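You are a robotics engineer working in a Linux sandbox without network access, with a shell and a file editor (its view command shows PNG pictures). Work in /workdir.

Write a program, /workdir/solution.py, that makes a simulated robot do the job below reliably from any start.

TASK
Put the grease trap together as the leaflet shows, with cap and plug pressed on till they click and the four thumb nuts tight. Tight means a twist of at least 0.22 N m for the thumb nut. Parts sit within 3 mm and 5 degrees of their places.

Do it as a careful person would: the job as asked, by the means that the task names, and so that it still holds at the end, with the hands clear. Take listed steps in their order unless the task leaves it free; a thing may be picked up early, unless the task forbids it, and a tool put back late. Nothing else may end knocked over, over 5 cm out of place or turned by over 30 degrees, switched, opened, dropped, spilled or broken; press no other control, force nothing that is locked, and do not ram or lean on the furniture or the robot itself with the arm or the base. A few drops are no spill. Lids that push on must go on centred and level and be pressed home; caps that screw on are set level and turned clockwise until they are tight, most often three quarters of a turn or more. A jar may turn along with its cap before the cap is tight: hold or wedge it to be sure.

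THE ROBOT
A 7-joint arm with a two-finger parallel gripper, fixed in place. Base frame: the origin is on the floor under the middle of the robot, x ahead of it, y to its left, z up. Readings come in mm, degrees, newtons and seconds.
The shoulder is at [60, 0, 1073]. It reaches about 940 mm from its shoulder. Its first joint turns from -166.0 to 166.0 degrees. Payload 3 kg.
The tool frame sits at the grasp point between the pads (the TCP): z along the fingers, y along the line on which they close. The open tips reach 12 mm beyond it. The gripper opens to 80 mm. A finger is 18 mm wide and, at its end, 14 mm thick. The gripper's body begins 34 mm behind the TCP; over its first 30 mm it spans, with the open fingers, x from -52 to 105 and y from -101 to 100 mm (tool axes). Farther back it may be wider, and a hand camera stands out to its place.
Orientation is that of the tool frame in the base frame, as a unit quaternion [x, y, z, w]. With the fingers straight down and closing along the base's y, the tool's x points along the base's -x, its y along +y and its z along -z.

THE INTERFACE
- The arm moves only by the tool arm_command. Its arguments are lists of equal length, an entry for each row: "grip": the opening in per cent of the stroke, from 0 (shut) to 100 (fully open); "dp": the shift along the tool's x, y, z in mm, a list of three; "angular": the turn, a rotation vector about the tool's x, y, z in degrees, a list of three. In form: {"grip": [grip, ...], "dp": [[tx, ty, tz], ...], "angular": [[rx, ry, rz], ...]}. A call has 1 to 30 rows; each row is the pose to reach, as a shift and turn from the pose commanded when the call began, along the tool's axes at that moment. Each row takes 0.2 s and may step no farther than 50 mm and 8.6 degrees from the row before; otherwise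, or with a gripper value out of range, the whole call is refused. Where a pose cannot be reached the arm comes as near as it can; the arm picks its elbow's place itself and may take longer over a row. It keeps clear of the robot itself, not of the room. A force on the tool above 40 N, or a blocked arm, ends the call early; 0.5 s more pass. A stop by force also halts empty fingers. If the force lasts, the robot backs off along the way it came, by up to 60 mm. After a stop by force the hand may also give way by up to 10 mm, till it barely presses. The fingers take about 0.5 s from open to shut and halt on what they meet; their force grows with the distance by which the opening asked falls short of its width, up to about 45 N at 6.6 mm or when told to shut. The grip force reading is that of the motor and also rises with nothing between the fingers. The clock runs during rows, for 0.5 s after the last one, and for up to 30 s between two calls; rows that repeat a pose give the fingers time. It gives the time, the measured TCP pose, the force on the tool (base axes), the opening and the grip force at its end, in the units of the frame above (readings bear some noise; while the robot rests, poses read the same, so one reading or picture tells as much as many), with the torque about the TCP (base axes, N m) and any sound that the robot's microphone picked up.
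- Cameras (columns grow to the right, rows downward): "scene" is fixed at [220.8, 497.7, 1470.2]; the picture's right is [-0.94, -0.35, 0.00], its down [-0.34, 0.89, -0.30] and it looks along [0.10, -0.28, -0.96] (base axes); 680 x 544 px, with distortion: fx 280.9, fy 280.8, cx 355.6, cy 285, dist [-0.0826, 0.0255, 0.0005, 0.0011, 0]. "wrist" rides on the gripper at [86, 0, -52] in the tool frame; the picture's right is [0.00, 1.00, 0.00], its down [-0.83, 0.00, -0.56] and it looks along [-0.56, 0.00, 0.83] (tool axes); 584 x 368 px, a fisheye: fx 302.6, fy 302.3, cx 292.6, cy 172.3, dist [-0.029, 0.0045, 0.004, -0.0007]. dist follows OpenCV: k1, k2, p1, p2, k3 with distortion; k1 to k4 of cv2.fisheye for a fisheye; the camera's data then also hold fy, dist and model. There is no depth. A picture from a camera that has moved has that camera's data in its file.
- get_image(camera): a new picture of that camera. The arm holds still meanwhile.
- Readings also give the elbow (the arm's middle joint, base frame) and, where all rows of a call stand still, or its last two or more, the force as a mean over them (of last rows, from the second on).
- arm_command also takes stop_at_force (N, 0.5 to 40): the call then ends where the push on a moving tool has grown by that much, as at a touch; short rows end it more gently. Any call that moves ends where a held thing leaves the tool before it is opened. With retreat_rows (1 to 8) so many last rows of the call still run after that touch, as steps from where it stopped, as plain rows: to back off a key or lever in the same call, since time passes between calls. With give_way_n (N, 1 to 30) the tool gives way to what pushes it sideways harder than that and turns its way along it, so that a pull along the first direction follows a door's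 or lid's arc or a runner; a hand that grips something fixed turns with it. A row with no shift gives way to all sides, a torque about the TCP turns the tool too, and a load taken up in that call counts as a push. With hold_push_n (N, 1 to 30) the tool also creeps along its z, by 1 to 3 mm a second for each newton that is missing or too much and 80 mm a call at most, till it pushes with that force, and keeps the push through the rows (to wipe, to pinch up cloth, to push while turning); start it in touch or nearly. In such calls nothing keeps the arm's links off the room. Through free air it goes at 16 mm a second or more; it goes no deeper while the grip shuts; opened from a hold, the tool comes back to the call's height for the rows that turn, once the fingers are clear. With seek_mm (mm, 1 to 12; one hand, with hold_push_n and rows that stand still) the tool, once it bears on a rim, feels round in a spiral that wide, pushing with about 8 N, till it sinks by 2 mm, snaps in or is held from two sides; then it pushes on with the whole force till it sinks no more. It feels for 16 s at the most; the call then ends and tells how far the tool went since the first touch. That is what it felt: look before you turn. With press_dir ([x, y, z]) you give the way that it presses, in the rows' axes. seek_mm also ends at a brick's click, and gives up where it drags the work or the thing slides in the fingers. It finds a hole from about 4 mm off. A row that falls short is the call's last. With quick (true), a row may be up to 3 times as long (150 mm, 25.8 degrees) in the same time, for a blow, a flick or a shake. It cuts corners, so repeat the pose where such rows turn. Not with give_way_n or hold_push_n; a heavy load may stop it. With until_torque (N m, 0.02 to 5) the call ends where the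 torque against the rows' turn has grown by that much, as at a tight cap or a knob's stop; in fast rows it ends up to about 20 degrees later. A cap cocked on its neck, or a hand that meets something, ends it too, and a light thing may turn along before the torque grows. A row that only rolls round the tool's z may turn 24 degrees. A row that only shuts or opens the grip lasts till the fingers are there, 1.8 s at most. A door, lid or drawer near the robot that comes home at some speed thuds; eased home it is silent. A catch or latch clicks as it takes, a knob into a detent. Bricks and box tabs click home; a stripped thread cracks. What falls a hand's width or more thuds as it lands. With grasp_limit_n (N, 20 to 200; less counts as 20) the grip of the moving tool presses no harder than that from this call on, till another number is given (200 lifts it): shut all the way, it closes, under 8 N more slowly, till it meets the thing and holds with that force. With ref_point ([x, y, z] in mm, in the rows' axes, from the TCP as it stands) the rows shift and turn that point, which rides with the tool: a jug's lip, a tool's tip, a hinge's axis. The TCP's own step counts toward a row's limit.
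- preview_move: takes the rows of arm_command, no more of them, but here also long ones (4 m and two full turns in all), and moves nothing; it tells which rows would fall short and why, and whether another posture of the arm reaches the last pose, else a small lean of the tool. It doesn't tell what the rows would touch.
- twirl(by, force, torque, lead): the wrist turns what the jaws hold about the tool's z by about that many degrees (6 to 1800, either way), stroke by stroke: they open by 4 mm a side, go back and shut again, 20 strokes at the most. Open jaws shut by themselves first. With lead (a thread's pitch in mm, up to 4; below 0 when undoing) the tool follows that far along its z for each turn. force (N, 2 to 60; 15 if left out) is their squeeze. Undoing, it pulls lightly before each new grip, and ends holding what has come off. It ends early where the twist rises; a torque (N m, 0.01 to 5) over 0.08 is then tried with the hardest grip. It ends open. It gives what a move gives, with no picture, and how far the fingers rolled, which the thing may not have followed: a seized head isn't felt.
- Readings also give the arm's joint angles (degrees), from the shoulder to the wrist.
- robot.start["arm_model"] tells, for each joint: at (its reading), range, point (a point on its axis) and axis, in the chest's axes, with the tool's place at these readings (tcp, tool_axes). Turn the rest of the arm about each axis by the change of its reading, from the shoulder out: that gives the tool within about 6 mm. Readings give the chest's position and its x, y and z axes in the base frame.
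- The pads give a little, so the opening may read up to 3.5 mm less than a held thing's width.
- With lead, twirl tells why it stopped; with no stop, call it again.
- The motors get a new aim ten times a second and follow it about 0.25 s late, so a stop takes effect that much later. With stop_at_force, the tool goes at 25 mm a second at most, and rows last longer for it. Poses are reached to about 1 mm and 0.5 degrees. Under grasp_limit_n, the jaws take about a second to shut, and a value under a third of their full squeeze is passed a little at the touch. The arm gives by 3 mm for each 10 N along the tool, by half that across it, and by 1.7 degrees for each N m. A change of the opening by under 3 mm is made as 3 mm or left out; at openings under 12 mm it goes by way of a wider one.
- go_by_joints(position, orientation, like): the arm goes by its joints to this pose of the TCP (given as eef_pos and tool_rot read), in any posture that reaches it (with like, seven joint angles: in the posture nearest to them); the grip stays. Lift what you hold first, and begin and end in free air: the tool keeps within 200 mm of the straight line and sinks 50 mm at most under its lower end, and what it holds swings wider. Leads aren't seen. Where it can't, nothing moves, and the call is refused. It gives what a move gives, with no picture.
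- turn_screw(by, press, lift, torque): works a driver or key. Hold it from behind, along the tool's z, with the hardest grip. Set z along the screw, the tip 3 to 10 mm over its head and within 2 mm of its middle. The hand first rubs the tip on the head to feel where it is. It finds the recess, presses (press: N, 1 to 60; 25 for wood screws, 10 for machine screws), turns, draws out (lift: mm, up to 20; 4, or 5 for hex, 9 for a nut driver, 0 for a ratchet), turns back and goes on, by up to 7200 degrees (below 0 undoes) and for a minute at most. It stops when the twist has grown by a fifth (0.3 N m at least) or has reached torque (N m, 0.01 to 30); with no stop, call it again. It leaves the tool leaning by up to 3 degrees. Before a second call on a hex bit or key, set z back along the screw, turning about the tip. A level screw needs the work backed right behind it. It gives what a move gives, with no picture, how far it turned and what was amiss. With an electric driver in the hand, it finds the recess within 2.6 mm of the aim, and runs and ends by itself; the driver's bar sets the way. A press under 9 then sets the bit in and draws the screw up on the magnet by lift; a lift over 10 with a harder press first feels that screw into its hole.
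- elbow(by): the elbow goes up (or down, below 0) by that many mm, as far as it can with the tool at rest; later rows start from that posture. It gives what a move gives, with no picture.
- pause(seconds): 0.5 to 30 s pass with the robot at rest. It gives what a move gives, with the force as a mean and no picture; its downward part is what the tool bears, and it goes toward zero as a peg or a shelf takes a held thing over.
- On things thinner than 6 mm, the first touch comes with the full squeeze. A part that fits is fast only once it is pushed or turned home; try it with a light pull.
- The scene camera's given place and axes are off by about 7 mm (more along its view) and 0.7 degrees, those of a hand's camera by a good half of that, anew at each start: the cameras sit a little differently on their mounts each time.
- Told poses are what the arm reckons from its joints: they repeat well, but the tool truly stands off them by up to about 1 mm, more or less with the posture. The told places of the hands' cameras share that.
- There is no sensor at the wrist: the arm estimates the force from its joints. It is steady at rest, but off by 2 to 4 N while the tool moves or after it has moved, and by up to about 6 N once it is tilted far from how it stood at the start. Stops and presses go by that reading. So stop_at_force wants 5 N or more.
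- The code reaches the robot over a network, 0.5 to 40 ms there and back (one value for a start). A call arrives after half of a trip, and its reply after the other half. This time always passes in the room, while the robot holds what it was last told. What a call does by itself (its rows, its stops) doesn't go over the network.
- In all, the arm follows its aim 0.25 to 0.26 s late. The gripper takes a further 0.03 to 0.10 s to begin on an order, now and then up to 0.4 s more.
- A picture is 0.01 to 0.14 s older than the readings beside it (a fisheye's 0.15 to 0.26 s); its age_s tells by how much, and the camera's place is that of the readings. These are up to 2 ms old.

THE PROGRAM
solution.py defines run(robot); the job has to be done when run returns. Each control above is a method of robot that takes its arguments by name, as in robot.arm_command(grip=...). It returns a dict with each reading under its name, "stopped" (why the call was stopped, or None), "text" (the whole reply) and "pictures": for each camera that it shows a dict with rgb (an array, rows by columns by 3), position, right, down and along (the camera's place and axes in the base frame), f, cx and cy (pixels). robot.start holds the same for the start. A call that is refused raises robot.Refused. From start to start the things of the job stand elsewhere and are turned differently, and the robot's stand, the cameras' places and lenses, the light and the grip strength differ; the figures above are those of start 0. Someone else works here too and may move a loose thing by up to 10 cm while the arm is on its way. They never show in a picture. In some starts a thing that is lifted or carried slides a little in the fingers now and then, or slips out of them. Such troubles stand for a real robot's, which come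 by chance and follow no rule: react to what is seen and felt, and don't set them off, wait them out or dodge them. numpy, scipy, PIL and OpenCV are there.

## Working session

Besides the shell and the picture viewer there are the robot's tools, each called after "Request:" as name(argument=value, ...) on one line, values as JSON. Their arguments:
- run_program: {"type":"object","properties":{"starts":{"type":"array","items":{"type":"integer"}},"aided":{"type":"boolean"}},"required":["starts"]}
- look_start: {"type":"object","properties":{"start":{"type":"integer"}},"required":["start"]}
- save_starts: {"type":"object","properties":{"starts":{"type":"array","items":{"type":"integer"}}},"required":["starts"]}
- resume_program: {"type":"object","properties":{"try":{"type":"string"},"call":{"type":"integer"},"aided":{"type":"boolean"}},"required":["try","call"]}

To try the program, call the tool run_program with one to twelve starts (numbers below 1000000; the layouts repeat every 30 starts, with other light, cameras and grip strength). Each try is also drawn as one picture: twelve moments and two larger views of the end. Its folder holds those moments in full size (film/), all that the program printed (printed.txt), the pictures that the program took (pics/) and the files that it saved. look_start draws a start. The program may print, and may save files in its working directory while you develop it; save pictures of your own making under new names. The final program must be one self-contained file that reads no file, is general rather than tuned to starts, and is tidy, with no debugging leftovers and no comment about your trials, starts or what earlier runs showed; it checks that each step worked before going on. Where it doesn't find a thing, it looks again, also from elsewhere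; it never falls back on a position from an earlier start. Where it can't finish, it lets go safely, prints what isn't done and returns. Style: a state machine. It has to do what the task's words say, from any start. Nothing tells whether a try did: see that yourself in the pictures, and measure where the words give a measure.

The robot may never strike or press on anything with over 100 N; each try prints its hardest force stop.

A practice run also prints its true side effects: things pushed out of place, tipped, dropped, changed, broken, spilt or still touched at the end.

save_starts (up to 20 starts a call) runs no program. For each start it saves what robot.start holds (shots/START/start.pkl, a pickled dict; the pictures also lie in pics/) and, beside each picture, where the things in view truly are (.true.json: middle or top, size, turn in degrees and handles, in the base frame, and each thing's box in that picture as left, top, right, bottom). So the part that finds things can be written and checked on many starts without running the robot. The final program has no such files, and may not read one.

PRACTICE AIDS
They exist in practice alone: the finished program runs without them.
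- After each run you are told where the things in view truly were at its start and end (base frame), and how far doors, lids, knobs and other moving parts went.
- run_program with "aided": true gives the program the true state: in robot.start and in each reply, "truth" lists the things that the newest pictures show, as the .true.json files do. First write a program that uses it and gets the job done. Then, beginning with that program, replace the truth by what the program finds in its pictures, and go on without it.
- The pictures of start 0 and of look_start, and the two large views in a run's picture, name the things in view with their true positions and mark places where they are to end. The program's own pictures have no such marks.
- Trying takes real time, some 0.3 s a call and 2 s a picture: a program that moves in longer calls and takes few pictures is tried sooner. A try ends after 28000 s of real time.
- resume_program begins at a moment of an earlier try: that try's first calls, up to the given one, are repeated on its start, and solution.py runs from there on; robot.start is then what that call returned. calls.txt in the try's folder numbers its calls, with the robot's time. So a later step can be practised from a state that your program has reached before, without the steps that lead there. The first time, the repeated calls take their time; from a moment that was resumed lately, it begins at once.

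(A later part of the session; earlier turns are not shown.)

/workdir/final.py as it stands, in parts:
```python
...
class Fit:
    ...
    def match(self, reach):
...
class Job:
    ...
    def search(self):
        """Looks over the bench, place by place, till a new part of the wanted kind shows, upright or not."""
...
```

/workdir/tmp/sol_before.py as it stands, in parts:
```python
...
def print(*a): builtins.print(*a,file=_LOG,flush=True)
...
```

```bash
cd /workdir && cat > tmp/t14.py <<'EOF'
import glob,re,collections
C=collections.Counter(); L=[]
for f in sorted(glob.glob('runs/0[3-6]*/log.txt')):
    if int(f[5:8])<39: continue
    kind=None; st=None; tr=mh=''
    for l in open(f):
        m=re.match(r'\[\d+s c\d+ \d+r\] (\w+) ([a-z ]*)',l)
        if m:
            st=m[1]; kind=m[2].split()[0] if m[2].split() else ''
            if st=='insert': C[kind]+=1
            if st=='bring': tr=mh=''
        if st=='bring' and 'truth held' in l and not tr: tr=l.split('held')[1].split(']')[0]+']'
        if st=='bring' and 'fit measure_held' in l: mh=' '.join(l.split('[')[1].split()[:2])
        if st=='insert' and 'since the first touch' in l:
            C[kind+' seek']+=1
            if kind in('washer',): L.append((f[5:-8],tr,mh,re.search(r'touch: (\[.*?\])',l)[1],'thud' in l,l.split('stopped in row')[1][3:40] if 'stopped in' in l else ''))
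print(C)
for x in L: print(*x)
EOF
python3 tmp/t14.py
```

```text
Counter({'washer': 374, 'thumb': 330, 'washer seek': 139, 'scum': 123, 'weir': 120, 'screen': 116, 'lid': 111, 'thumb seek': 74, 'basket': 72, 'dip': 72, 'plug': 70, 'cap': 67, 'scum seek': 25, 'lid seek': 19, 'screen seek': 6, 'weir seek': 6})
039_start150  [ 1.  -0.6  4.8] 0.2 0.2 [-0.8, -1.3, -17.7] False  it sank and bears again, or is held 
039_start150  [1.5 0.4 5.1] 0.1 0.3 [0.1, -2.2, -19.0] False  it sank and bears again, or is held 
039_start150  [ 1.9 -0.5  4.9] 1.2 0.4 [-1.4, -4.3, -18.9] False  it sank and bears again, or is held 
039_start151  [0.8 0.5 5. ] 2.3 -0.3 [-0.1, -0.8, -2.4] False  it sank and bears again, or is held 
039_start151  [0.3 0.1 4.8] 1.5 -0.2 [-0.6, -0.7, -17.4] False  it sank and bears again, or is held 
039_start152  [ 1.4 -0.4  4.6] 2.2 -0.9 [-0.6, -2.3, -18.4] False  it sank and bears again, or is held 
039_start153  [ 0.8 -1.6  4.3] -0.3 0.5 [-0.1, -3.2, -19.0] False  the force on the tool passed its lim
039_start153  [ 0.6 -1.   4.2] -0.4 0.4 [0.1, -3.3, -19.0] False  it sank and bears again, or is held 
039_start153  [ 1.2 -1.2  4.7] -0.1 0.3 [-1.0, -3.2, -19.0] False  it sank and bears again, or is held 
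039_start153  [ 0.8 -1.5  4.8] 1.8 0.6 [-0.4, -1.3, -17.4] False  it sank and bears again, or is held 
039_start154  [0.2 0.3 4.8] 1.8 -0.7 [0.1, -0.8, -17.1] False  it sank and bears again, or is held 
039_start155  [ 0.5 -0.1  4.4] 0.2 0.2 [-0.8, -1.0, -17.4] False  it sank and bears again, or is held 
039_start155  [0.7 0.2 4.8] 0.1 0.2 [-1.0, -0.9, -17.6] False  it sank and bears again, or is held 
039_start157  [-0.   0.1  3.9] 0.5 -0.3 [-1.0, -1.8, -18.1] False  it sank and bears again, or is held 
039_start157  [0.  0.5 4.2] 1.6 -0.9 [-1.1, -2.9, -17.6] False  it sank and bears again, or is held 
039_start160  [0.9 0.7 5. ] 0.3 -0.2 [-1.0, -1.0, -17.2] False  it sank and bears again, or is held 
039_start160  [0.3 0.5 4.1] -0. -0.2 [-0.5, -0.3, -17.6] False  it sank and bears again, or is held 
040_start180  [ 0.5 -0.5  4.5] -0. -0. [-0.8, -0.9, -17.1] False  it sank and bears again, or is held 
040_start180  [0.2 0.2 4.2] 0.1 0. [-1.5, -1.3, -16.9] False  it sank and bears again, or is held 
040_start180  [ 0.5 -0.1  5. ] 0. -0.1 [0.1, -1.1, -0.4] False  it sank and bears again, or is held 
040_start183  [0.6 0.5 4.7] 0.4 0.2 [-0.3, -0.7, -17.8] False  it sank and bears again, or is held 
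040_start183  [ 0.6 -0.3  4.3] 1.1 0.5 [-1.9, -2.3, -0.4] False 
040_start183  [ 0.7 -0.1  4.9] 0.2 0.2 [-1.2, -3.0, -19.0] False  it sank and bears again, or is held 
040_start183  [ 1.5 -0.1  4.3] 2.5 -0. [-0.3, -0.8, -17.6] False  it sank and bears again, or is held 
040_start184  [ 0.6 -0.2  4.6] 2.1 -0.2 [0.1, -0.2, -1.8] False  it sank and bears again, or is held 
040_start185  [ 0.1 -0.5  4.3] -0.3 0.3 [0.0, -0.4, -17.6] False  it sank and bears again, or is held 
040_start185  [ 0.4 -0.9  4.1] 0.1 0.3 [-0.9, -1.2, -17.4] False  it sank and bears again, or is held 
040_start185  [ 0.1 -0.   4. ] -0.1 0.4 [-0.3, -1.4, -17.5] False  it sank and bears again, or is held 
040_start187  [-0.7 -0.1  3.9] 0.1 0.2 [-0.6, -1.6, -15.8] False  it sank and bears again, or is held 
040_start190  [ 0.5 -0.1  4.9] 1.1 -0.5 [-1.1, -1.1, -17.5] False  it sank and bears again, or is held 
040_start191  [-0.8  0.2  4.2] 0.1 -0.1 [-0.8, -1.3, -17.3] False  it sank and bears again, or is held 
040_start191  [-0.8  0.4  4.3] -0. -0.1 [-0.1, -0.5, -17.3] False  it sank and bears again, or is held 
040_start191  [-0.7  0.2  4.9] 0.3 -0. [-1.3, -1.5, -17.4] False  it sank and bears again, or is held 
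040_start196  [ 0.5 -0.6  4.7] 0. -0. [-1.6, 1.0, -19.1] False  it sank and bears again, or is held 
040_start197  [-0.2 -0.1  3.5] -0. -0.5 [-0.6, -1.6, -17.0] False  it sank and bears again, or is held 
040_start197  [ 0.3 -0.8  3.4] 0.2 0.4 [-1.3, -0.8, -17.2] False  it sank and bears again, or is held 
040_start197  [-0.6 -0.9  5. ] -0.4 -0.6 [-0.4, -0.7, -17.3] False  it sank and bears again, or is held 
040_start197  [-0.6 -0.5  4.7] 0.1 -0.6 [-0.5, -1.2, -14.7] False  it sank and bears again, or is held 
040_start209  [ 0.1 -0.1  4.3] 0.9 0.3 [-2.3, -1.3, -18.0] False  it sank and bears again, or is held 
040_start209  [ 0.  -0.9  4.4] 0.6 0.2 [-2.1, 0.1, -18.7] False  it sank and bears again, or is held 
041_start163  [-0.6  1.   4.5] 2. 0.1 [-0.4, -0.1, -17.4] False  it sank and bears again, or is held 
050_start162  [0.7 0.3 4.3] 0.8 0. [-0.7, -1.0, -17.2] False  it sank and bears again, or is held 
050_start164  [-0.1  0.4  4.4] 0.2 -0. [0.1, 0.4, -2.6] False  it sank and bears again, or is held 
050_start164  [-0.1 -0.5  4.9] 0.1 -0.1 [-1.7, -1.8, -17.6] False  it sank and bears again, or is held 
050_start164  [-0.7  0.1  4. ] -0.4 -0. [0.3, 0.5, -2.8] False  it sank and bears again, or is held 
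050_start165  [ 0.6 -0.4  4.9] 0.4 -0.4 [-1.2, -1.0, -17.5] False  it sank and bears again, or is held 
050_start165  [ 1.3 -0.2  4.7] 0.1 -0.1 [-3.1, -1.6, -18.9] False  it sank and bears again, or is held 
050_start165  [ 0.9 -0.3  4.2] 2.1 -0.5 [-0.4, -1.1, -17.5] False  it sank and bears again, or is held 
050_start165  [ 0.5 -0.2  4.2] 0.2 -0.3 [-1.1, -1.7, -18.0] False  it sank and bears again, or is held 
050_start168  [-0.1  0.2  4.3] 0.2 0.3 [-0.7, -1.4, -17.6] False  it sank and bears again, or is held 
050_start168  [ 1.7 -0.1  4.8] 0.8 0.2 [-0.2, -0.9, -16.5] False  it sank and bears again, or is held 
050_start168  [ 0.7 -0.7  4.8] 2.5 0.5 [-0.3, -2.3, -17.8] False  it sank and bears again, or is held 
050_start168  [ 0.6 -0.3  2.6] -0.6 0.1 [2.4, -2.2, -19.0] False  it sank and bears again, or is held 
050_start170  [ 0.8 -0.   4.3] 2.2 -0.6 [-0.5, -1.1, -1.1] False 
050_start171  [1.1 0.1 4.5] 1.2 -0.4 [-1.0, -1.4, -17.3] False  it sank and bears again, or is held 
050_start172  [0.2 0.1 4.5] 1. -0.2 [-1.3, -0.7, -18.1] False  it sank and bears again, or is held 
050_start173  [0.1 0.5 4.1] -1. 0.1 [2.7, -2.1, -19.1] False  it sank and bears again, or is held 
050_start175  [0.9 0.6 5.1] 1.8 -0.1 [-1.6, -0.8, -16.3] False  it sank and bears again, or is held 
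050_start175  [0.6 0.  4.7] 0. -0. [-1.3, -2.0, -18.2] False  it sank and bears again, or is held 
050_start177  [0.7 0.4 5. ] 0.8 -0.5 [-0.2, -1.3, -16.8] False  it sank and bears again, or is held 
050_start178  [-0.1 -0.1  5.2] 1.7 -1.1 [-1.3, -0.3, -1.1] False  it sank and bears again, or is held 
051_start163  [-1.4  0.8  4.7] -0.3 0.1 [-0.6, -0.9, -17.6] False  it sank and bears again, or is held 
051_start166  [1.3 0.5 3.8] 1.1 0.5 [-0.6, -0.9, -17.5] False  it sank and bears again, or is held 
051_start167  [0.2 0.1 3.9] 0.7 -0.4 [-1.0, -1.0, -17.8] False  it sank and bears again, or is held 
051_start167  [-0.2  0.4  4.1] 0.4 -0.2 [-0.7, -1.1, -17.0] False  it sank and bears again, or is held 
051_start167  [-0.3 -0.2  4.6] 0.1 -0.3 [0.2, -0.1, -0.6] False 
051_start167  [-0.6  0.2  4.3] 1. -1.2 [-1.1, -1.0, -18.4] False  it sank and bears again, or is held 
051_start169  [-0.3  0.3  4.9] 0.7 0.4 [-0.4, -1.0, -17.2] False  it sank and bears again, or is held 
051_start169  [-0.3  0.1  4.2] 1.9 0.3 [0.3, -1.4, -1.7] False  it sank and bears again, or is held 
051_start179  [-0.5  0.8  4. ] -0.3 0.3 [-1.2, -2.4, -19.0] False  it sank and bears again, or is held 
051_start179  [-0.5  0.8  4. ] 0.3 0.1 [-1.5, -0.5, -15.7] False  it sank and bears again, or is held 
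051_start179  [-0.3  0.5  4.6] -0. 0.2 [-1.0, -0.1, -17.5] False  it sank and bears again, or is held 
051_start179  [-0.3  0.6  4.8] 0.3 0.1 [-1.0, -0.8, -17.5] False  it sank and bears again, or is held 
051_start181  [ 0.5 -0.4  4.2] 0.3 -0.3 [-0.1, -0.5, -17.0] False  it sank and bears again, or is held 
051_start181  [ 0.3 -0.4  4.3] 2.5 -0.4 [0.1, -0.3, -17.4] False  it sank and bears again, or is held 
051_start189  [ 1.2 -0.   4.3] -0.6 -0.4 [-1.0, -0.1, -18.0] False  it sank and bears again, or is held 
051_start189  [ 1.3 -0.3  4.9] 0.4 -0.4 [-3.1, -0.3, -19.0] False  it sank and bears again, or is held 
054_start211  [0.2 0.3 4.3] 0.4 -0.1 [-0.3, -0.5, -17.5] False  it sank and bears again, or is held 
054_start211  [-0.4  0.5  4.8] -0.1 -0.2 [-0.5, -1.4, -17.4] False  it sank and bears again, or is held 
054_start211  [1.2 0.  4.9] 2. -0.1 [-0.4, -0.3, -17.2] False  it sank and bears again, or is held 
054_start213  [1.1 1.1 4.6] 1.1 0.2 [0.2, -3.0, -19.1] False  it sank and bears again, or is held 
054_start213  [0.8 0.6 4.6] 0.1 0.3 [-0.1, -0.6, -17.2] False  it sank and bears again, or is held 
054_start214  [ 0.9 -0.1  4.2] 0.6 -0. [-0.4, -0.9, -10.4] False  it sank and bears again, or is held 
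054_start214  [0.8 0.1 5. ] 2.4 -0. [0.3, -1.3, -17.5] False  it sank and bears again, or is held 
054_start215  [-0.4 -0.3  4.5] 0.2 0. [-1.3, -1.3, -17.7] False  it sank and bears again, or is held 
054_start216  [ 1.1 -0.1  4.2] 1.9 -0.6 [-0.3, -1.0, -17.7] False  it sank and bears again, or is held 
054_start219  [ 1.1 -0.3  4.6] 0.1 0.3 [-0.7, 0.5, -17.9] False  it sank and bears again, or is held 
057_start223  [-0.4 -0.2  4.2] 0.8 0. [-0.8, -0.7, -1.9] False  it sank and bears again, or is held 
057_start227  [ 0.3 -0.4  4.1] 0.3 0.3 [1.0, -2.5, -19.1] False  it sank and bears again, or is held 
057_start228  [-0.2 -0.2  4.6] 0.5 -0. [-1.0, -0.9, -16.7] False  it sank and bears again, or is held 
057_start228  [ 0.2 -0.2  3.9] 0.7 -0.1 [-0.8, -1.1, -17.6] False  it sank and bears again, or is held 
057_start228  [ 0.2 -0.3  4.1] 1. -0.9 [-0.6, -1.3, -17.2] False  it sank and bears again, or is held 
057_start230  [ 0.9 -0.2  4.9] 1.2 0.6 [-0.3, -1.3, -17.8] False  it sank and bears again, or is held 
057_start230  [ 1.4 -0.1  4.3] 1.2 0.2 [-1.6, -2.0, -18.3] False  it sank and bears again, or is held 
057_start230  [ 2.5 -0.1  4.2] 2.3 0.4 [-0.6, -3.3, -18.6] False  it sank and bears again, or is held 
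057_start230  [1.3 0.4 4.7] 2.2 -0.6 [-0.3, -2.3, -16.1] False  it sank and bears again, or is held 
057_start233  [ 0.7 -0.5  4.3] 0.4 0.2 [-0.5, -0.6, -17.4] False  it sank and bears again, or is held 
057_start233  [ 1.  -0.1  4.3] 1.8 -0.4 [-1.2, -0.5, -17.2] False  it sank and bears again, or is held 
057_start234  [0.9 0.  4.6] 0.7 -0. [-0.8, -1.3, -17.5] False  it sank and bears again, or is held 
060_start235  [ 0.2 -0.4  4.9] -0.1 0.5 [0.3, -1.3, -0.5] False  it sank and bears again, or is held 
060_start235  [ 0.2 -0.5  4.5] -0.5 0.5 [-0.8, -1.6, -17.2] False  it sank and bears again, or is held 
060_start236  [ 1.2 -0.   4.1] 0.8 -0.3 [0.7, 0.8, -2.7] False  it sank and bears again, or is held 
060_start237  [-0.6 -0.7  4.1] 1.3 -0.3 [-1.0, -0.9, -17.2] False  it sank and bears again, or is held 
060_start237  [ 1.3 -0.2  4.3] 2.8 -0.2 [-0.5, -1.0, -17.4] False  it sank and bears again, or is held 
060_start237  [-0.4 -0.4  4.7] 3. -0.4 [-0.3, -0.6, -17.3] False  it sank and bears again, or is held 
060_start238  [0.8 0.4 5. ] 1.1 0.1 [-0.1, -0.9, -17.6] False  it sank and bears again, or is held 
060_start238  [0.4 0.2 4.8] 0.5 0. [-0.9, -1.0, -16.8] False  it sank and bears again, or is held 
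060_start238  [-0.  -0.5  5. ] 0.2 0.1 [-1.2, -0.8, -17.2] False  it sank and bears again, or is held 
060_start238  [0.1 0.5 4.8] 2.4 -0.4 [0.0, -1.5, -17.7] False  it sank and bears again, or is held 
060_start239  [ 1.2 -0.4  4.3] 0.5 0.1 [-0.7, -0.1, -17.3] False  it sank and bears again, or is held 
060_start239  [ 0.4 -0.2  4.1] 0.5 0. [-1.6, -0.1, -17.6] False  it sank and bears again, or is held 
060_start239  [ 0.9 -0.1  4.7] 0.6 -0. [-1.0, -0.1, -17.2] False  it sank and bears again, or is held 
060_start240  [1.1 1.  4.6] 0.2 0.2 [-0.4, -1.4, -0.1] False  it sank and bears again, or is held 
060_start240  [0.8 0.6 4.9] 0.4 0.1 [-1.0, -0.6, -17.6] False  it sank and bears again, or is held 
060_start241  [-0.6  0.1  4.9] 1.7 -0.5 [-0.4, -1.4, -17.3] False  it sank and bears again, or is held 
060_start242  [0.2 0.4 4.4] 2.3 0.1 [-0.4, -1.0, -17.7] False  it sank and bears again, or is held 
060_start243  [ 0.5 -0.4  4.6] -0.4 -0. [-1.8, -2.8, -19.0] False  it sank and bears again, or is held 
060_start243  [0.5 0.8 4.1] -0. 0.1 [-0.8, -0.4, -17.9] False  it sank and bears again, or is held 
060_start243  [ 0.3 -0.1  4.2] -0.8 0.1 [-0.9, -0.8, -18.4] False  it sank and bears again, or is held 
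060_start243  [0.4 0.2 4.1] -0.1 -0.5 [-0.3, -0.8, -17.4] False  it sank and bears again, or is held 
060_start244  [ 1.3 -1.1  4.4] 0. 0.2 [-0.2, -0.9, -17.4] False  it sank and bears again, or is held 
060_start244  [ 0.2 -0.7  4.2] 0.1 0.2 [0.0, -1.1, -17.3] False  it sank and bears again, or is held 
060_start244  [ 1.2 -1.1  4.9] 1.7 0.3 [-0.6, -1.2, -17.1] False  it sank and bears again, or is held 
060_start245  [ 0.4 -0.3  4.2] -0.3 -0.3 [-0.6, -0.9, -17.5] False  it sank and bears again, or is held 
061_start248  [ 0.1 -0.2  5. ] 0.4 0.2 [-0.3, -1.1, -16.3] False  it sank and bears again, or is held 
061_start248  [-0.1  0.4  5. ] 0.2 0.2 [-0.5, -1.1, -0.2] False  it sank and bears again, or is held 
061_start248  [-0.   0.2  3.9] 0.7 -0.7 [0.4, -1.4, -17.9] False  it sank and bears again, or is held 
061_start249  [ 0.6 -0.4  5. ] 0.2 -0.1 [-0.7, -0.1, -17.5] False  it sank and bears again, or is held 
061_start249  [0.7 0.1 4.9] 0.4 -0.2 [0.0, -0.4, -0.4] False  it sank and bears again, or is held 
061_start250  [ 0.4 -0.8  4.9] -0.1 0.6 [-0.3, -1.2, -0.2] False  it sank and bears again, or is held 
061_start250  [2.2 0.1 4.8] 2.4 0.2 [-0.7, -2.8, -17.3] False  it sank and bears again, or is held 
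061_start254  [0.1 0.1 3.5] 0.1 -0.1 [0.8, -2.8, -19.0] False  it sank and bears again, or is held 
061_start254  [0.1 0.4 4.9] 0.3 -0.2 [-0.6, -1.2, 0.0] False  it sank and bears again, or is held 
061_start254  [ 0.6 -0.1  4.5] 1.1 -0.9 [-0.9, -1.3, -16.2] False  it sank and bears again, or is held 
061_start255  [1.6 0.4 4. ] 2.1 0.1 [-0.6, -0.4, -18.9] True  the force on the tool passed its lim
061_start256  [0.  0.7 5. ] 0.4 0.2 [-0.6, -0.9, -0.3] False  it sank and bears again, or is held 
061_start257  [-0.3  0.6  4.4] 0.2 -0.3 [-0.7, -0.3, -17.7] False  it sank and bears again, or is held 
061_start257  [-0.  -0.2  4.1] 0.4 -0.3 [-1.3, -1.1, -17.3] False  it sank and bears again, or is held 
061_start257  [-0.5  0.1  4.2] 1.9 0.1 [-0.5, -0.8, -17.2] False  it sank and bears again, or is held 
```

```bash
cd /workdir && grep -h "release washer over" runs/05[0-7]*/log.txt runs/06*/log.txt | awk '{print $7}' | sort -n | awk '{a[NR]=$1} END{print NR, a[1], a[int(NR*.05)], a[int(NR*.25)], a[int(NR*.5)], a[int(NR*.75)], a[int(NR*.95)], a[NR]}'; for f in $(grep -l "passed its limit at" runs/0[3-6]*/log.txt); do awk -v f=$f '/^\[/{st=$4" "$5} /passed its limit at/{match($0,/limit at [0-9]+/); print f, st, substr($0,RSTART,RLENGTH), ($0~/first touch/)?"seek":""}' $f; done | cut -c6-; sed -n 481,570p src/e_plan.py
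```

```text
274 -1.2 -0.5 0.0 0.3 0.5 1.1 4.4
032_start116/log.txt take washer limit at 40 
032_start119/log.txt press plug limit at 48 
032_start119/log.txt press plug limit at 46 
032_start119/log.txt press plug limit at 47 
032_start119/log.txt press plug limit at 46 
032_start119/log.txt press plug limit at 46 
032_start122/log.txt approach cap limit at 40 
032_start126/log.txt press cap limit at 49 
032_start126/log.txt press cap limit at 49 
032_start126/log.txt press cap limit at 54 
032_start126/log.txt press cap limit at 48 
032_start126/log.txt press cap limit at 49 
032_start135/log.txt approach cap limit at 40 
032_start135/log.txt approach cap limit at 40 
032_start145/log.txt press cap limit at 52 
032_start145/log.txt press cap limit at 55 
032_start145/log.txt press cap limit at 48 
032_start145/log.txt press cap limit at 49 
032_start145/log.txt press cap limit at 55 
032_start145/log.txt press plug limit at 50 
032_start145/log.txt press plug limit at 58 
032_start148/log.txt press cap limit at 50 
032_start148/log.txt press cap limit at 48 
032_start148/log.txt press cap limit at 51 
032_start148/log.txt press cap limit at 49 
032_start148/log.txt press cap limit at 48 
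033_start119/log.txt insert thumb limit at 40 seek
039_start153/log.txt insert washer limit at 40 seek
050_start162/log.txt experiment thumb limit at 40 
050_start168/log.txt experiment thumb limit at 40 
051_start162/log.txt press dip limit at 45 
051_start167/log.txt settle washer limit at 40 
051_start186/log.txt press dip limit at 46 
057_start223/log.txt insert thumb limit at 40 
057_start231/log.txt insert thumb limit at 40 
061_start253/log.txt insert thumb limit at 40 
061_start255/log.txt insert washer limit at 107 seek
FULL_RUN = 2450.0            # by then it has to be down
TIGHT = 0.42                 # N m; well over the 0.22 asked for, as the torque is only estimated


class Thread:
    """Turns a held nut down its stud in strokes, between the first and the last of the given angles."""

    def __init__(self, arm, held, angles, seat_height):
        self.arm, self.held, self.seat_height = arm, held, seat_height
        self.first, self.last = angles[0], angles[-1]
        self.foot, self.angle = at_height(compose(arm.pose, held)[0], seat_height + 6.8), self.first
        self.turned = 0.0
        self.offset = np.zeros(3)    # from where the stud is seen to where the arm feels it
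        self.idle = [arm.twist]      # torque readings while the nut runs freely

    def hand(self, angle):
        """The hand's pose at an angle about the stud; with the jaws shut it follows the thread."""
        fall = 0.0 if self.arm.gap else (self.angle - angle) * THREAD_PITCH / 360
        foot = at_height(self.foot, max(self.foot[2] - fall, self.seat_height))
        return compose((foot, yawed(angle)), inverse(self.held))

    def swing(self, angle, step, **options):
        angles = np.linspace(self.angle, angle, int(np.ceil(abs(angle - self.angle) / step)) + 1)[1:]
        stopped = self.arm.send([self.hand(a) for a in (*angles, angle)], quick=step > 8, **options)
        if stopped:
            reached = bearing(compose(self.arm.pose, self.held)[1][:, 0])
            angle += wrap(reached - angle, -60.0 if angle < self.angle else -300.0)
        self.turned += 0.0 if self.arm.gap else self.angle - angle
        self.foot, self.angle = compose(self.hand(angle), self.held)[0], angle
        if not self.arm.gap and np.hypot(*self.arm.force[:2]) > 4:    # yields, or each stroke would push the trap along
            self.foot = self.foot + np.clip(0.1 * at_height(self.arm.force, 0.0), -1.5, 1.5)
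        return stopped

    def regrip(self, angle):
        self.arm.grip(NUT.width + JAW_PLAY)
        self.swing(angle, 22.0)
        self.arm.grip(0.0)

    def load(self):
        return self.arm.twist - np.median(self.idle)

    def stroke(self, most, step, torque):
        """Turns on by so much at most; tells whether the torque has stopped it."""
        if self.angle - self.last < 10:
            self.regrip(self.first)
        return bool(self.swing(max(self.angle - most, self.last), step, until_torque=torque))

    def run_down(self):
        """Turns the nut down to its washer; False if it hasn't taken the thread, or jams on it."""
        while self.turned < SNUG_RUN - 10:
            if self.stroke(SNUG_RUN - self.turned, 15.0 if self.turned else 8.0, 0.6):
                if self.proves_tight():
                    return self.turned > LEAST_RUN
            else:
                self.idle.append(self.arm.twist)
            if compose(self.arm.pose, self.held)[0][2] > self.seat_height + 9.4:
                return False
        return True

    def turn_tight(self):
        """Turns on till the nut proves tight; False if it never does."""
        felt = True
        while not (felt and self.proves_tight()):
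            if self.turned > FULL_RUN + 700:
                return False
            felt = self.stroke(140.0, 5.0, 0.5) or self.load() > 0.2 or self.turned > FULL_RUN
        return True

    def proves_tight(self):
        """Turns on in small steps till the torque is surely high enough, or the pads slip on a tight nut."""
        loads = []
        while len(loads) < 24:
            if self.angle - self.last < (3 if loads else 30):
                self.regrip(self.first)
            self.swing(self.angle - 3, 3.0)
            loads.append(self.load())
            if len(loads) >= 3 and np.mean(loads[-3:]) > TIGHT:
                return True
            if len(loads) == 5 and np.mean(loads) < 0.1:
                return False
        return np.convolve(loads, np.full(6, 1 / 6), "valid").max() > 0.33

    def undo(self):
        """Turns the nut back till a light pull lifts it; False if it stays on its stud."""
        while self.turned > -900:
            if self.first - self.angle < 10:
                self.regrip(self.last)
            self.swing(self.first, 8.0)
            lifted = drawn_in(shifted(self.arm.aim, UP * 9))
            if self.turned < 10 and self.arm.line(lifted, 1.5, stop_at_force=6) in (None, SHORT):
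```

```bash
cd /workdir && wc -l src/*.py && cat src/f_job.py | sed -n 1,420p
```

```text
    84 src/a_base.py
   306 src/b_view.py
   367 src/c_find.py
   170 src/d_arm.py
   572 src/e_plan.py
   644 src/f_job.py
  2143 total

# ---------------------------------------------------------------- the job

AWKWARD = 8.0                # a washer that would cost more to take is towed to a better place first
IN_GUIDES = 112.0            # a plate that is no higher over its seat is past the rim, however it hangs in the fingers


class Stuck(Exception):
    """The job can't be taken any further."""


def viewpoints(point, height, back):
    """Poses from which the hand's camera has a point in view, each from another side."""
    poses = []
    for spin in (0, 90, -60, 45, 135, -30, 180):
        ahead = yawed(azimuth(point) + spin)[:, 0]
        pose = drawn_in((at_height(point - back * ahead, height), hand_axes(bearing(ahead))), WRIST_FAR - 10)
        if in_reach(pose) and apart(pose[0], SHOULDER) > 280 and (point - pose[0]) @ ahead > back - 40:
            poses.append(pose)
    return poses or [from_polar([azimuth(point), 300, height, 180, 0, 0])]


class Job:
    """A state machine: each state is a method that does its share and returns the next state."""

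    def __init__(self, robot):
        self.robot, self.arm, self.bench = robot, Arm(robot), Bench()
        self.mount = np.zeros(6)
        self.steps = []              # what is still to do
        self.tries = Counter()
        self.mistaken = []           # places where the trap seemed to be, but wasn't
        self.views = []              # the pictures in which the trap, and later the part at hand, was measured
        self.grasp = None
        self.held = None             # the part's pose in the tool's frame, while it is in the hand
        self.yaws = None             # the held part's turns about its seat

    def run(self):
        state = self.survey
        try:
            while state:
                state = self.advance(state)
        except (Stuck, self.robot.Refused) as trouble:
            self.give_up(trouble)

    def advance(self, state):
        try:
            return state()
        except Slipped:
            return self.lost

    @property
    def step(self):
        return self.steps[0]

    @property
    def kind(self):
        return self.steps[0].kind

    def attempt(self, what, limit):
        """Counts the attempts at something within the present step, up to a limit."""
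        key = what, *self.steps[:1]
        self.tries[key] += 1
        if self.tries[key] > limit:
            raise Stuck(f"{limit} attempts to {what} have failed")
        return self.tries[key]

    # ---- moving and looking

    def safe_height(self):
        return OVER_ALL + max(15.0, np.linalg.norm(self.held[0]) if self.held else 0.0)

    def travel(self, pose, exactly=True):
        """Goes to a pose, passing over all that stands on the bench."""
        for extra in (0, 0, 50):
            stopped = self.arm.travel(pose, self.safe_height() + extra)
            if (stopped or not self.held) and self.arm.straighten(self.safe_height() + 55):
                stopped = self.arm.travel(pose, self.safe_height() + extra)
            if not stopped or (stopped == SHORT and not exactly):
                return
        raise Stuck("the arm's way is blocked")

    def look(self):
        picture = self.robot.get_image(camera="wrist")["pictures"]["wrist"]
        return View(picture, self.arm.pose[0], self.arm.opening, self.mount)

    def look_at(self, point, variant=0, height=1040.0, back=70.0):
        poses = viewpoints(point, max(height, self.safe_height()), back)
        poses = [pose for pose in poses if not self.bench.hides(carry(pose, CAMERA_PLACE), point)] or poses
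        self.travel(poses[variant % len(poses)], exactly=False)
        return self.hide_held(self.look())

    def hide_held(self, view):
        if self.held:
            view.hide(carry(compose(view.tool, self.held), corners(*self.kind.extent + [[-3], [3]])))
        return view

    def track_trap(self, view):
        """Corrects the trap's pose from a picture; False if that doesn't show it where it was."""
        edges, rise = (rim_edges, 0.0) if self.bench.wanted(LID) else (lid_edges, LID_Z)
        fit = Fit([view], edges, shifted(self.bench.trap, UP * rise), (2, 2, 0, 0, 0, 0.7), (5, 3, 2))
        if fit.support > 0.6 and fit.shown > 0.12:
            self.bench.trap = shifted(fit.pose, -UP * rise)
            return True
        return False

    def locate_trap(self):
        """Looks at the trap from above, and follows it if it has been moved."""
        for variant in range(6):
            old = self.bench.trap
            view = self.look_at(old[0], variant, 1060.0 + 40 * (variant > 0))
            kind, z = (TRAP, TABLE) if self.bench.wanted(LID) else (LID, TABLE + LID_Z)
            for (place, axes), score in sightings(kind, view, z, 0.0 if self.steps else 6.0):
                if score > 0.6 and apart(place, old[0]) < 170:
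                    self.bench.trap = standing(*place[:2], wrap(bearing(axes[:, 0]), bearing(old[1][:, 0]) - 90, 180))
                    if not self.steps:
                        return
                    break
            if self.track_trap(view) and apart(self.bench.trap[0], old[0]) < 5:
                return
        raise Stuck("the trap isn't to be seen")

    def measure(self, thing):
        """Looks at a loose thing from two sides; False if it isn't there."""
        self.views = [self.look_at(thing.middle, 2 * thing.visits + side) for side in (0, 1)]
        for view in self.views:
            self.bench.note(view)
        return thing.confirm(self.views, thing.kind in self.bench.astray) and thing in self.bench.things

    def measure_held(self, view):
        """Corrects the part's pose in the hand from a picture; False if it has slid too far to tell."""
        expected = compose(view.tool, self.held)
        if self.kind in (CAP, PLUG, WASHER, NUT):
            edges = hub_edges if self.kind is NUT else self.kind.edges
            fit = Fit([view], edges, expected, (3, 1, 0, 0, 0, 0), (8, 5, 2.5))
            return fit.support > 0.35 and -1.2 < fit.change[0] < 3.2 and abs(fit.change[1]) < 2.5
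        if self.kind in PLATES:
            self.held = compose(plate_pivot(self.kind, view, self.held), self.held)
            return True
        freedom = (4, 4, 4, 3, 3, 3) if self.kind is LID or self.grasp.roll else (4, 1, 4, 1, 4, 1)
        for tip, sag in [(t, s) for s in (0, 6) for t in (0, 4, -4, 9, -9)]:
            guess = compose(view.tool, compose((np.array([0.0, 0.0, sag]), turn([0, tip, 0])), self.held))
            fit = Fit([view], self.kind.edges, guess, freedom, (10, 6, 4, 2.5))
            if fit.support > 0.68:
                self.held = compose(inverse(view.tool), fit.pose)
                return True
        return False

    def shows_seated(self, view, step):
        target = step.target(self.bench.trap)
        fit = fit_part(step.kind, [view], target, 1.0, 3.0)
        play = 5.0 if step.kind in PLATES else 3.5
        return fit.support > 0.48 and np.linalg.norm(fit.pose[0] - target[0]) < play

    def in_place(self, step):
        """Whether a picture from one of several sides shows a step's part on its seat; a plate not just edge-on."""
        for variant in (2, 3, 1, 0) if step.kind in PLATES else (0, 1, 2):
            target = step.target(self.bench.trap)
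            view = self.look_at(target[0], variant, 1010.0, 30.0)
            edge_on = step.kind in PLATES and abs(carry(inverse(target), view.eye)[1]) < 35
            if step.kind is not LID and not self.track_trap(view):
                self.locate_trap()
            elif not edge_on and self.shows_seated(view, step):
                return True
        return False

    def over_seat(self):
        return compose(self.arm.pose, self.held)[0][2] - TABLE - self.step.seat[2]

    def let_go(self):
        if self.held:
            self.bench.last_foot = compose(self.arm.pose, self.held)[0]
        self.arm.least_opening, self.held, self.yaws = 0.0, None, None
        self.arm.send([self.arm.pose])
        self.arm.grip(self.kind.width + JAW_PLAY)

    def rise(self, by):
        self.arm.line(drawn_in(shifted(self.arm.aim, UP * by)), 10)

    def withdraw(self, grasp):
        self.arm.along([pose for pose in grasp.way_out() if pose[0][2] > self.arm.aim[0][2]] or [self.arm.aim], 20)

    # ---- states: getting to know the bench

    def survey(self):
        """Looks round for the trap's rim, from farther out if the near views leave a doubt."""
        aside = wrap(12 * (self.attempt("find the trap", 5) - 1), -15, 30)
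        self.views, seen = [], []
        for angle, radius in [(a, 370) for a in (100, 70, 40, 10, -20)] + [(a, 540) for a in (-10, 20, 50, 80)]:
            self.travel(from_polar([angle + aside, radius, 1080, 0, 0, 0]), exactly=False)
            self.views.append(self.look())
            seen += [(score - 0.25 * sum(apart(pose[0], place) < 60 for place in self.mistaken), pose)
                     for pose, score in sightings(TRAP, self.views[-1], TABLE, 6.0)]
            score, pose = max(seen, key=lambda sighting: sighting[0], default=(0.0, None))
            if len(self.views) >= 5 and score > 0.75:
                break
        if score < 0.4:
            return self.survey
        self.bench.trap = standing(*pose[0][:2], bearing(pose[1][:, 0]))
        return self.calibrate

    def calibrate(self):
        """Finds the camera's error and the trap's pose together, from views all round the empty trap."""
        self.attempt("measure the trap", 8)
        centre, views = self.bench.trap[0], []
        for spin, back, height in ((90, 60, 1060), (-90, 60, 1060), (0, 60, 1060), (0, 0, 965)):
            ahead = yawed(azimuth(centre) + spin)[:, 0]
            pose = at_height(centre - back * ahead, height), hand_axes(bearing(ahead))
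            self.travel(drawn_in(pose, WRIST_FAR - 4), exactly=False)
            views.append(self.look())
        rough = Fit(views, rim_edges, self.bench.trap, (9, 9, 0, 0, 0, 3), (14, 9, 6, 4, 3), np.zeros(6))
        ends = [spun(rough.pose, angle) for angle in (0, 180)]
        socket = ring(20.7, [SOCKET[2]], SOCKET)
        blue = [np.mean([np.nan_to_num(view.read("is blue", carry(end, socket)[None])) for view in views])
                for end in ends]
        fit = Fit(views, empty_trap_edges, ends[np.argmax(blue)], (9, 9, 0, 0, 0, 3), (10, 6, 4, 3, 2), np.zeros(6))
        if np.ptp(blue) < 0.15 or min(map(fit.support_in, views)) < 0.5:
            with suppress(Stuck):
                self.locate_trap()
                return self.calibrate
            self.mistaken.append(centre)
            return self.survey
        self.mount, self.bench.trap = fit.change[6:], fit.pose
        for view in self.views + views[:3]:
            view.remount(self.mount)
            self.bench.note(view)
        self.steps = leaflet(self.bench.trap)
        return self.find

    def search(self):
        """Looks over the bench, place by place, till a new part of the wanted kind shows, upright or not."""
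        bench, variant = self.bench, self.attempt("search for it", 3) - 1
        bench.astray.add(self.kind)
        places = [from_polar([azimuth(bench.trap[0]) + angle, radius, TABLE, 0, 0, 0])[0]
                  for radius in (400, 620, 800) for angle in (-50, -25, 0, 22, 44)]
        places += list(carry(bench.trap, [(0, 0, LID_Z), (210, 0, 0), (-210, 0, 0), (0, 160, 0), (0, -160, 0)]))
        while places:
            places.sort(key=lambda place: apart(place, self.arm.pose[0]))
            bench.note(self.look_at(places.pop(0), variant))
            if any(thing.belief > SURE and not thing.visits for thing in bench.ranked(self.kind)):
                return self.find
        for thing in bench.things:
            thing.visits = 0
        return self.find

    def gather(self):
        """While the pipe is still loose: has it tow out any washer that lies too far behind the trap for the hand."""
        bench = self.bench
        if self.attempt("gather the washers", 4) == 1:
            for side in (-100, 100):
                bench.note(self.look_at(bench.trap[0] + yawed(azimuth(bench.trap[0])) @ [180, side, 0]))
        for washer in bench.found(WASHER) if self.tries["gather the washers", self.step] < 4 else []:
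            far = apart(washer.middle, SHOULDER) > 760
            if far and self.measure(washer) and awkwardness(bench, washer) > AWKWARD:
                seat = carry(inverse(bench.trap), washer.pose[0] + 3 * UP)
                self.steps.insert(0, Step(PIPE, tuple(seat), tows=washer))
                break
        return self.bring if self.held else self.find

    # ---- states: fetching a part

    def find(self):
        """Picks one of the wanted parts, those on the lid first and fallen ones last, and plans how to take it."""
        fresh = [thing for thing in self.bench.ranked(self.kind) if thing.visits < 4]
        things = [thing for thing in fresh[:self.bench.wanted(self.kind)] if thing.belief > SURE]
        if not things and (not fresh or self.attempt("follow a faint sighting", 18) % 6 == 1):
            return self.search
        self.attempt("find it", 30)
        things = [t for t in things if t.level >= ON_LID] or [t for t in things if not t.fallen] or things or fresh[:1]
        choice = plan_grasp(self.step, self.bench, things) if len(things) > 1 else None
        thing = choice.thing if choice else things[0]
        self.grasp = plan_grasp(self.step, self.bench, [thing]) if self.measure(thing) else None
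        return self.approach if self.grasp else self.find

    def approach(self):
        """Goes down to just over the part, and looks whether it is still there."""
        thing, way = self.grasp.thing, self.grasp.way_out(HOVER)
        self.arm.gap = self.kind.width + JAW_PLAY
        self.travel(way[-1], exactly=False)
        if self.arm.along(way[::-1], 12, stop_at_force=12):
            return self.back_off
        view, play = self.look(), float(tilt(thing.pose) > 0.1)
        views = [view] + (self.views if self.kind in PLATES else [])
        fit = fit_part(self.kind, views, thing.pose, 5.0, 2 * play, 5 * play)
        if fit.support_in(view) < 0.5 or apart(fit.pose[0], thing.pose[0]) > 7:
            return self.back_off
        thing.pose = fit.pose
        return self.take

    def take(self):
        arm, grasp, kind = self.arm, self.grasp, self.kind
        way, skew = grasp.way_out(0.0, HOVER), np.sin(np.radians(grasp.roll))
        if arm.along(way[::-1], 4, stop_at_force=10):
            return self.back_off
        arm.grip(0.0)
        askew = abs(skew) + (0.0 if grasp.thing.fallen else np.sin(np.radians(tilt(grasp.thing.pose))))
        if not max(kind.width - 5, kind.width / 2) < arm.opening < kind.width + 2.5 + 25 * askew:
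            self.let_go()
            return self.back_off
        arm.least_opening, arm.sounds = kind.width / 2, ""
        place, axes = grasp.held()
        self.held = place - (arm.pose[0] - way[0][0]) @ way[0][1] * [1, 0, 1], axes
        self.bench.taken(grasp.thing)
        # Jaws that lean sideways tilt a plate; the hand yields by as much, so that its stand stays where it is.
        give = -kind.hold * skew * (kind in PLATES) * at_height(way[0][1][:, 1], 0.0)
        way, rest = ([drawn_in(shifted(pose, give)) for pose in part] for part in (way, grasp.way_out(HOVER)))
        if arm.along(way, 5, stop_at_force=25) not in (None, SHORT):
            return self.leave
        stopped = arm.along(rest, 25)
        return self.set_down if grasp.aside or stopped not in (None, SHORT) else self.bring

    def leave(self):
        """The part doesn't come free: lowers it again, and lets go."""
        self.arm.line(self.grasp.pose(), 3, stop_at_force=10)
        self.let_go()
        self.attempt("lift it", 3)
        self.bench.things.append(self.grasp.thing)
        return self.back_off

    def back_off(self):
        self.grasp.thing.failed.append(self.grasp.pose())
        self.bench.astray.add(self.kind)
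        self.withdraw(self.grasp)
        return self.find if self.bench.possible(self.grasp.thing) else self.retake

    def set_down(self):
        """Stands the part on the bench, to take it afresh."""
        self.stand_on_bench()
        self.attempt("get a good hold of it", 8)
        self.locate_trap()
        return self.find

    def lower(self, plan):
        """Lowers the held part as planned till it touches; False if the arm doesn't get there."""
        arm, kind = self.arm, self.kind
        if kind.period:
            way = [compose(pose, compose(plan.held(), inverse(self.held))) for pose in plan.way_out()]
        else:
            lowest = carry(compose(plan.pose(), self.held), kind.body)[:, 2].min()
            way = [shifted(pose, UP * (plan.thing.level - lowest)) for pose in plan.way_out()]
        way = [drawn_in(pose) for pose in way]
        if arm.aim[0][2] > way[-1][0][2] - 5 or apart(arm.aim[0], way[0][0]) > 100:
            self.travel(way[-1], exactly=False)
        way = [pose for pose in way[::-1] if pose[0][2] <= arm.aim[0][2] + 1] or [arm.aim]
        stopped = (arm.along(way[:-2] or [arm.aim], 12, stop_at_force=10)
                   or arm.along(way[-2:] + [shifted(way[-1], -UP * 4)], 3, stop_at_force=7))
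        return stopped != SHORT or arm.pose[0][2] < way[-1][0][2] + 8

    def stand_on_bench(self):
        for _ in range(4):
            kind, plan = self.kind, plan_set_down(self.bench, self.grasp)
            plan.thing.failed.append(plan.pose())
            if self.lower(plan):
                middle = middle_of(kind, compose(self.arm.pose, self.held))
                self.let_go()
                pose = plan.thing.pose if kind.period else standing(*middle[:2], z=plan.thing.level)
                self.bench.things.append(Thing(kind, pose, 1.5))
                return self.withdraw(plan)
        raise Stuck("there is no place to put it down")

    def lost(self):
        """The part has slipped out of the fingers: it may have fallen onto its seat, or onto the bench."""
        where = self.arm.pose[0]
        self.let_go()
        self.attempt("keep hold of it", 5)
        self.step.thread = None
        self.bench.astray.add(self.kind)
        if apart(where, self.grasp.thing.pose[0]) < 90:
            self.withdraw(self.grasp)
        self.bench.note(self.look_at(at_height(where, TABLE), height=1080.0))
        if apart(where, self.step.target(self.bench.trap)[0]) > (190 if self.kind.period else 70):
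            return self.find
        return self.retake if self.step.early or self.step.tows else self.check

    def retake(self):
        """Takes hold again of a part that sits askew or short of its place; if it isn't there, it has fallen off."""
        count, step, bench = self.attempt("fit it", 4), self.step, self.bench
        if step.kind is not LID:
            with suppress(Stuck):
                self.locate_trap()
        target = step.target(bench.trap)
        self.views = [self.look_at(target[0], side, 1040.0, 30.0) for side in (0, 1)]
        fit = best_of(seat_fits(step.kind, self.views, target, np.arange(0, step.hover, 11)))
        bench.astray.add(step.kind)
        for view in self.views:
            bench.note(view)
        if fit.support < 0.55:
            return self.find
        bench.things.append(Thing(step.kind, fit.pose, 1.5))
        self.grasp = plan_grasp(step, bench, bench.things[-1:])
        if self.grasp and step.kind.lobes and count == 2:    # only on the bench does it show whether it is upside down
            self.grasp.aside = True
        return self.approach if self.grasp else self.find

    # ---- states: fitting a part

    def hand(self, over, spin=0.0):
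        return hand_at(self.step, self.bench.trap, self.held, self.yaws[0] + spin, over)

    def can_place(self):
        cost, self.yaws = plan_placing(self.step, self.bench, self.held, None if self.yaws is None else self.yaws[0])
        return cost < 100

    def bring(self):
        """Holds the part over its seat, and looks at how it sits in the hand and where the trap is."""
        if not self.can_place():
            return self.set_down
        self.travel(drawn_in(self.hand(self.step.hover)))
        view = self.look()
        may_retake = self.kind not in PLATES and self.tries["get a good hold of it", self.step] < 4
        if not self.measure_held(view) and may_retake:
            return self.set_down
        if self.kind is not LID and not self.step.tows and not self.track_trap(self.hide_held(view)):
            self.locate_trap()
        if self.kind is NUT and not (self.shows_seated(view, self.washer_step()) or self.in_place(self.washer_step())):
            return self.step_back
        if not self.can_place():
            return self.set_down
        hover = drawn_in(self.hand(self.step.hover))
        if apart(hover[0], self.arm.aim[0]) > 12 or angle_between(hover, self.arm.aim) > 8:
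            self.travel(hover)
```

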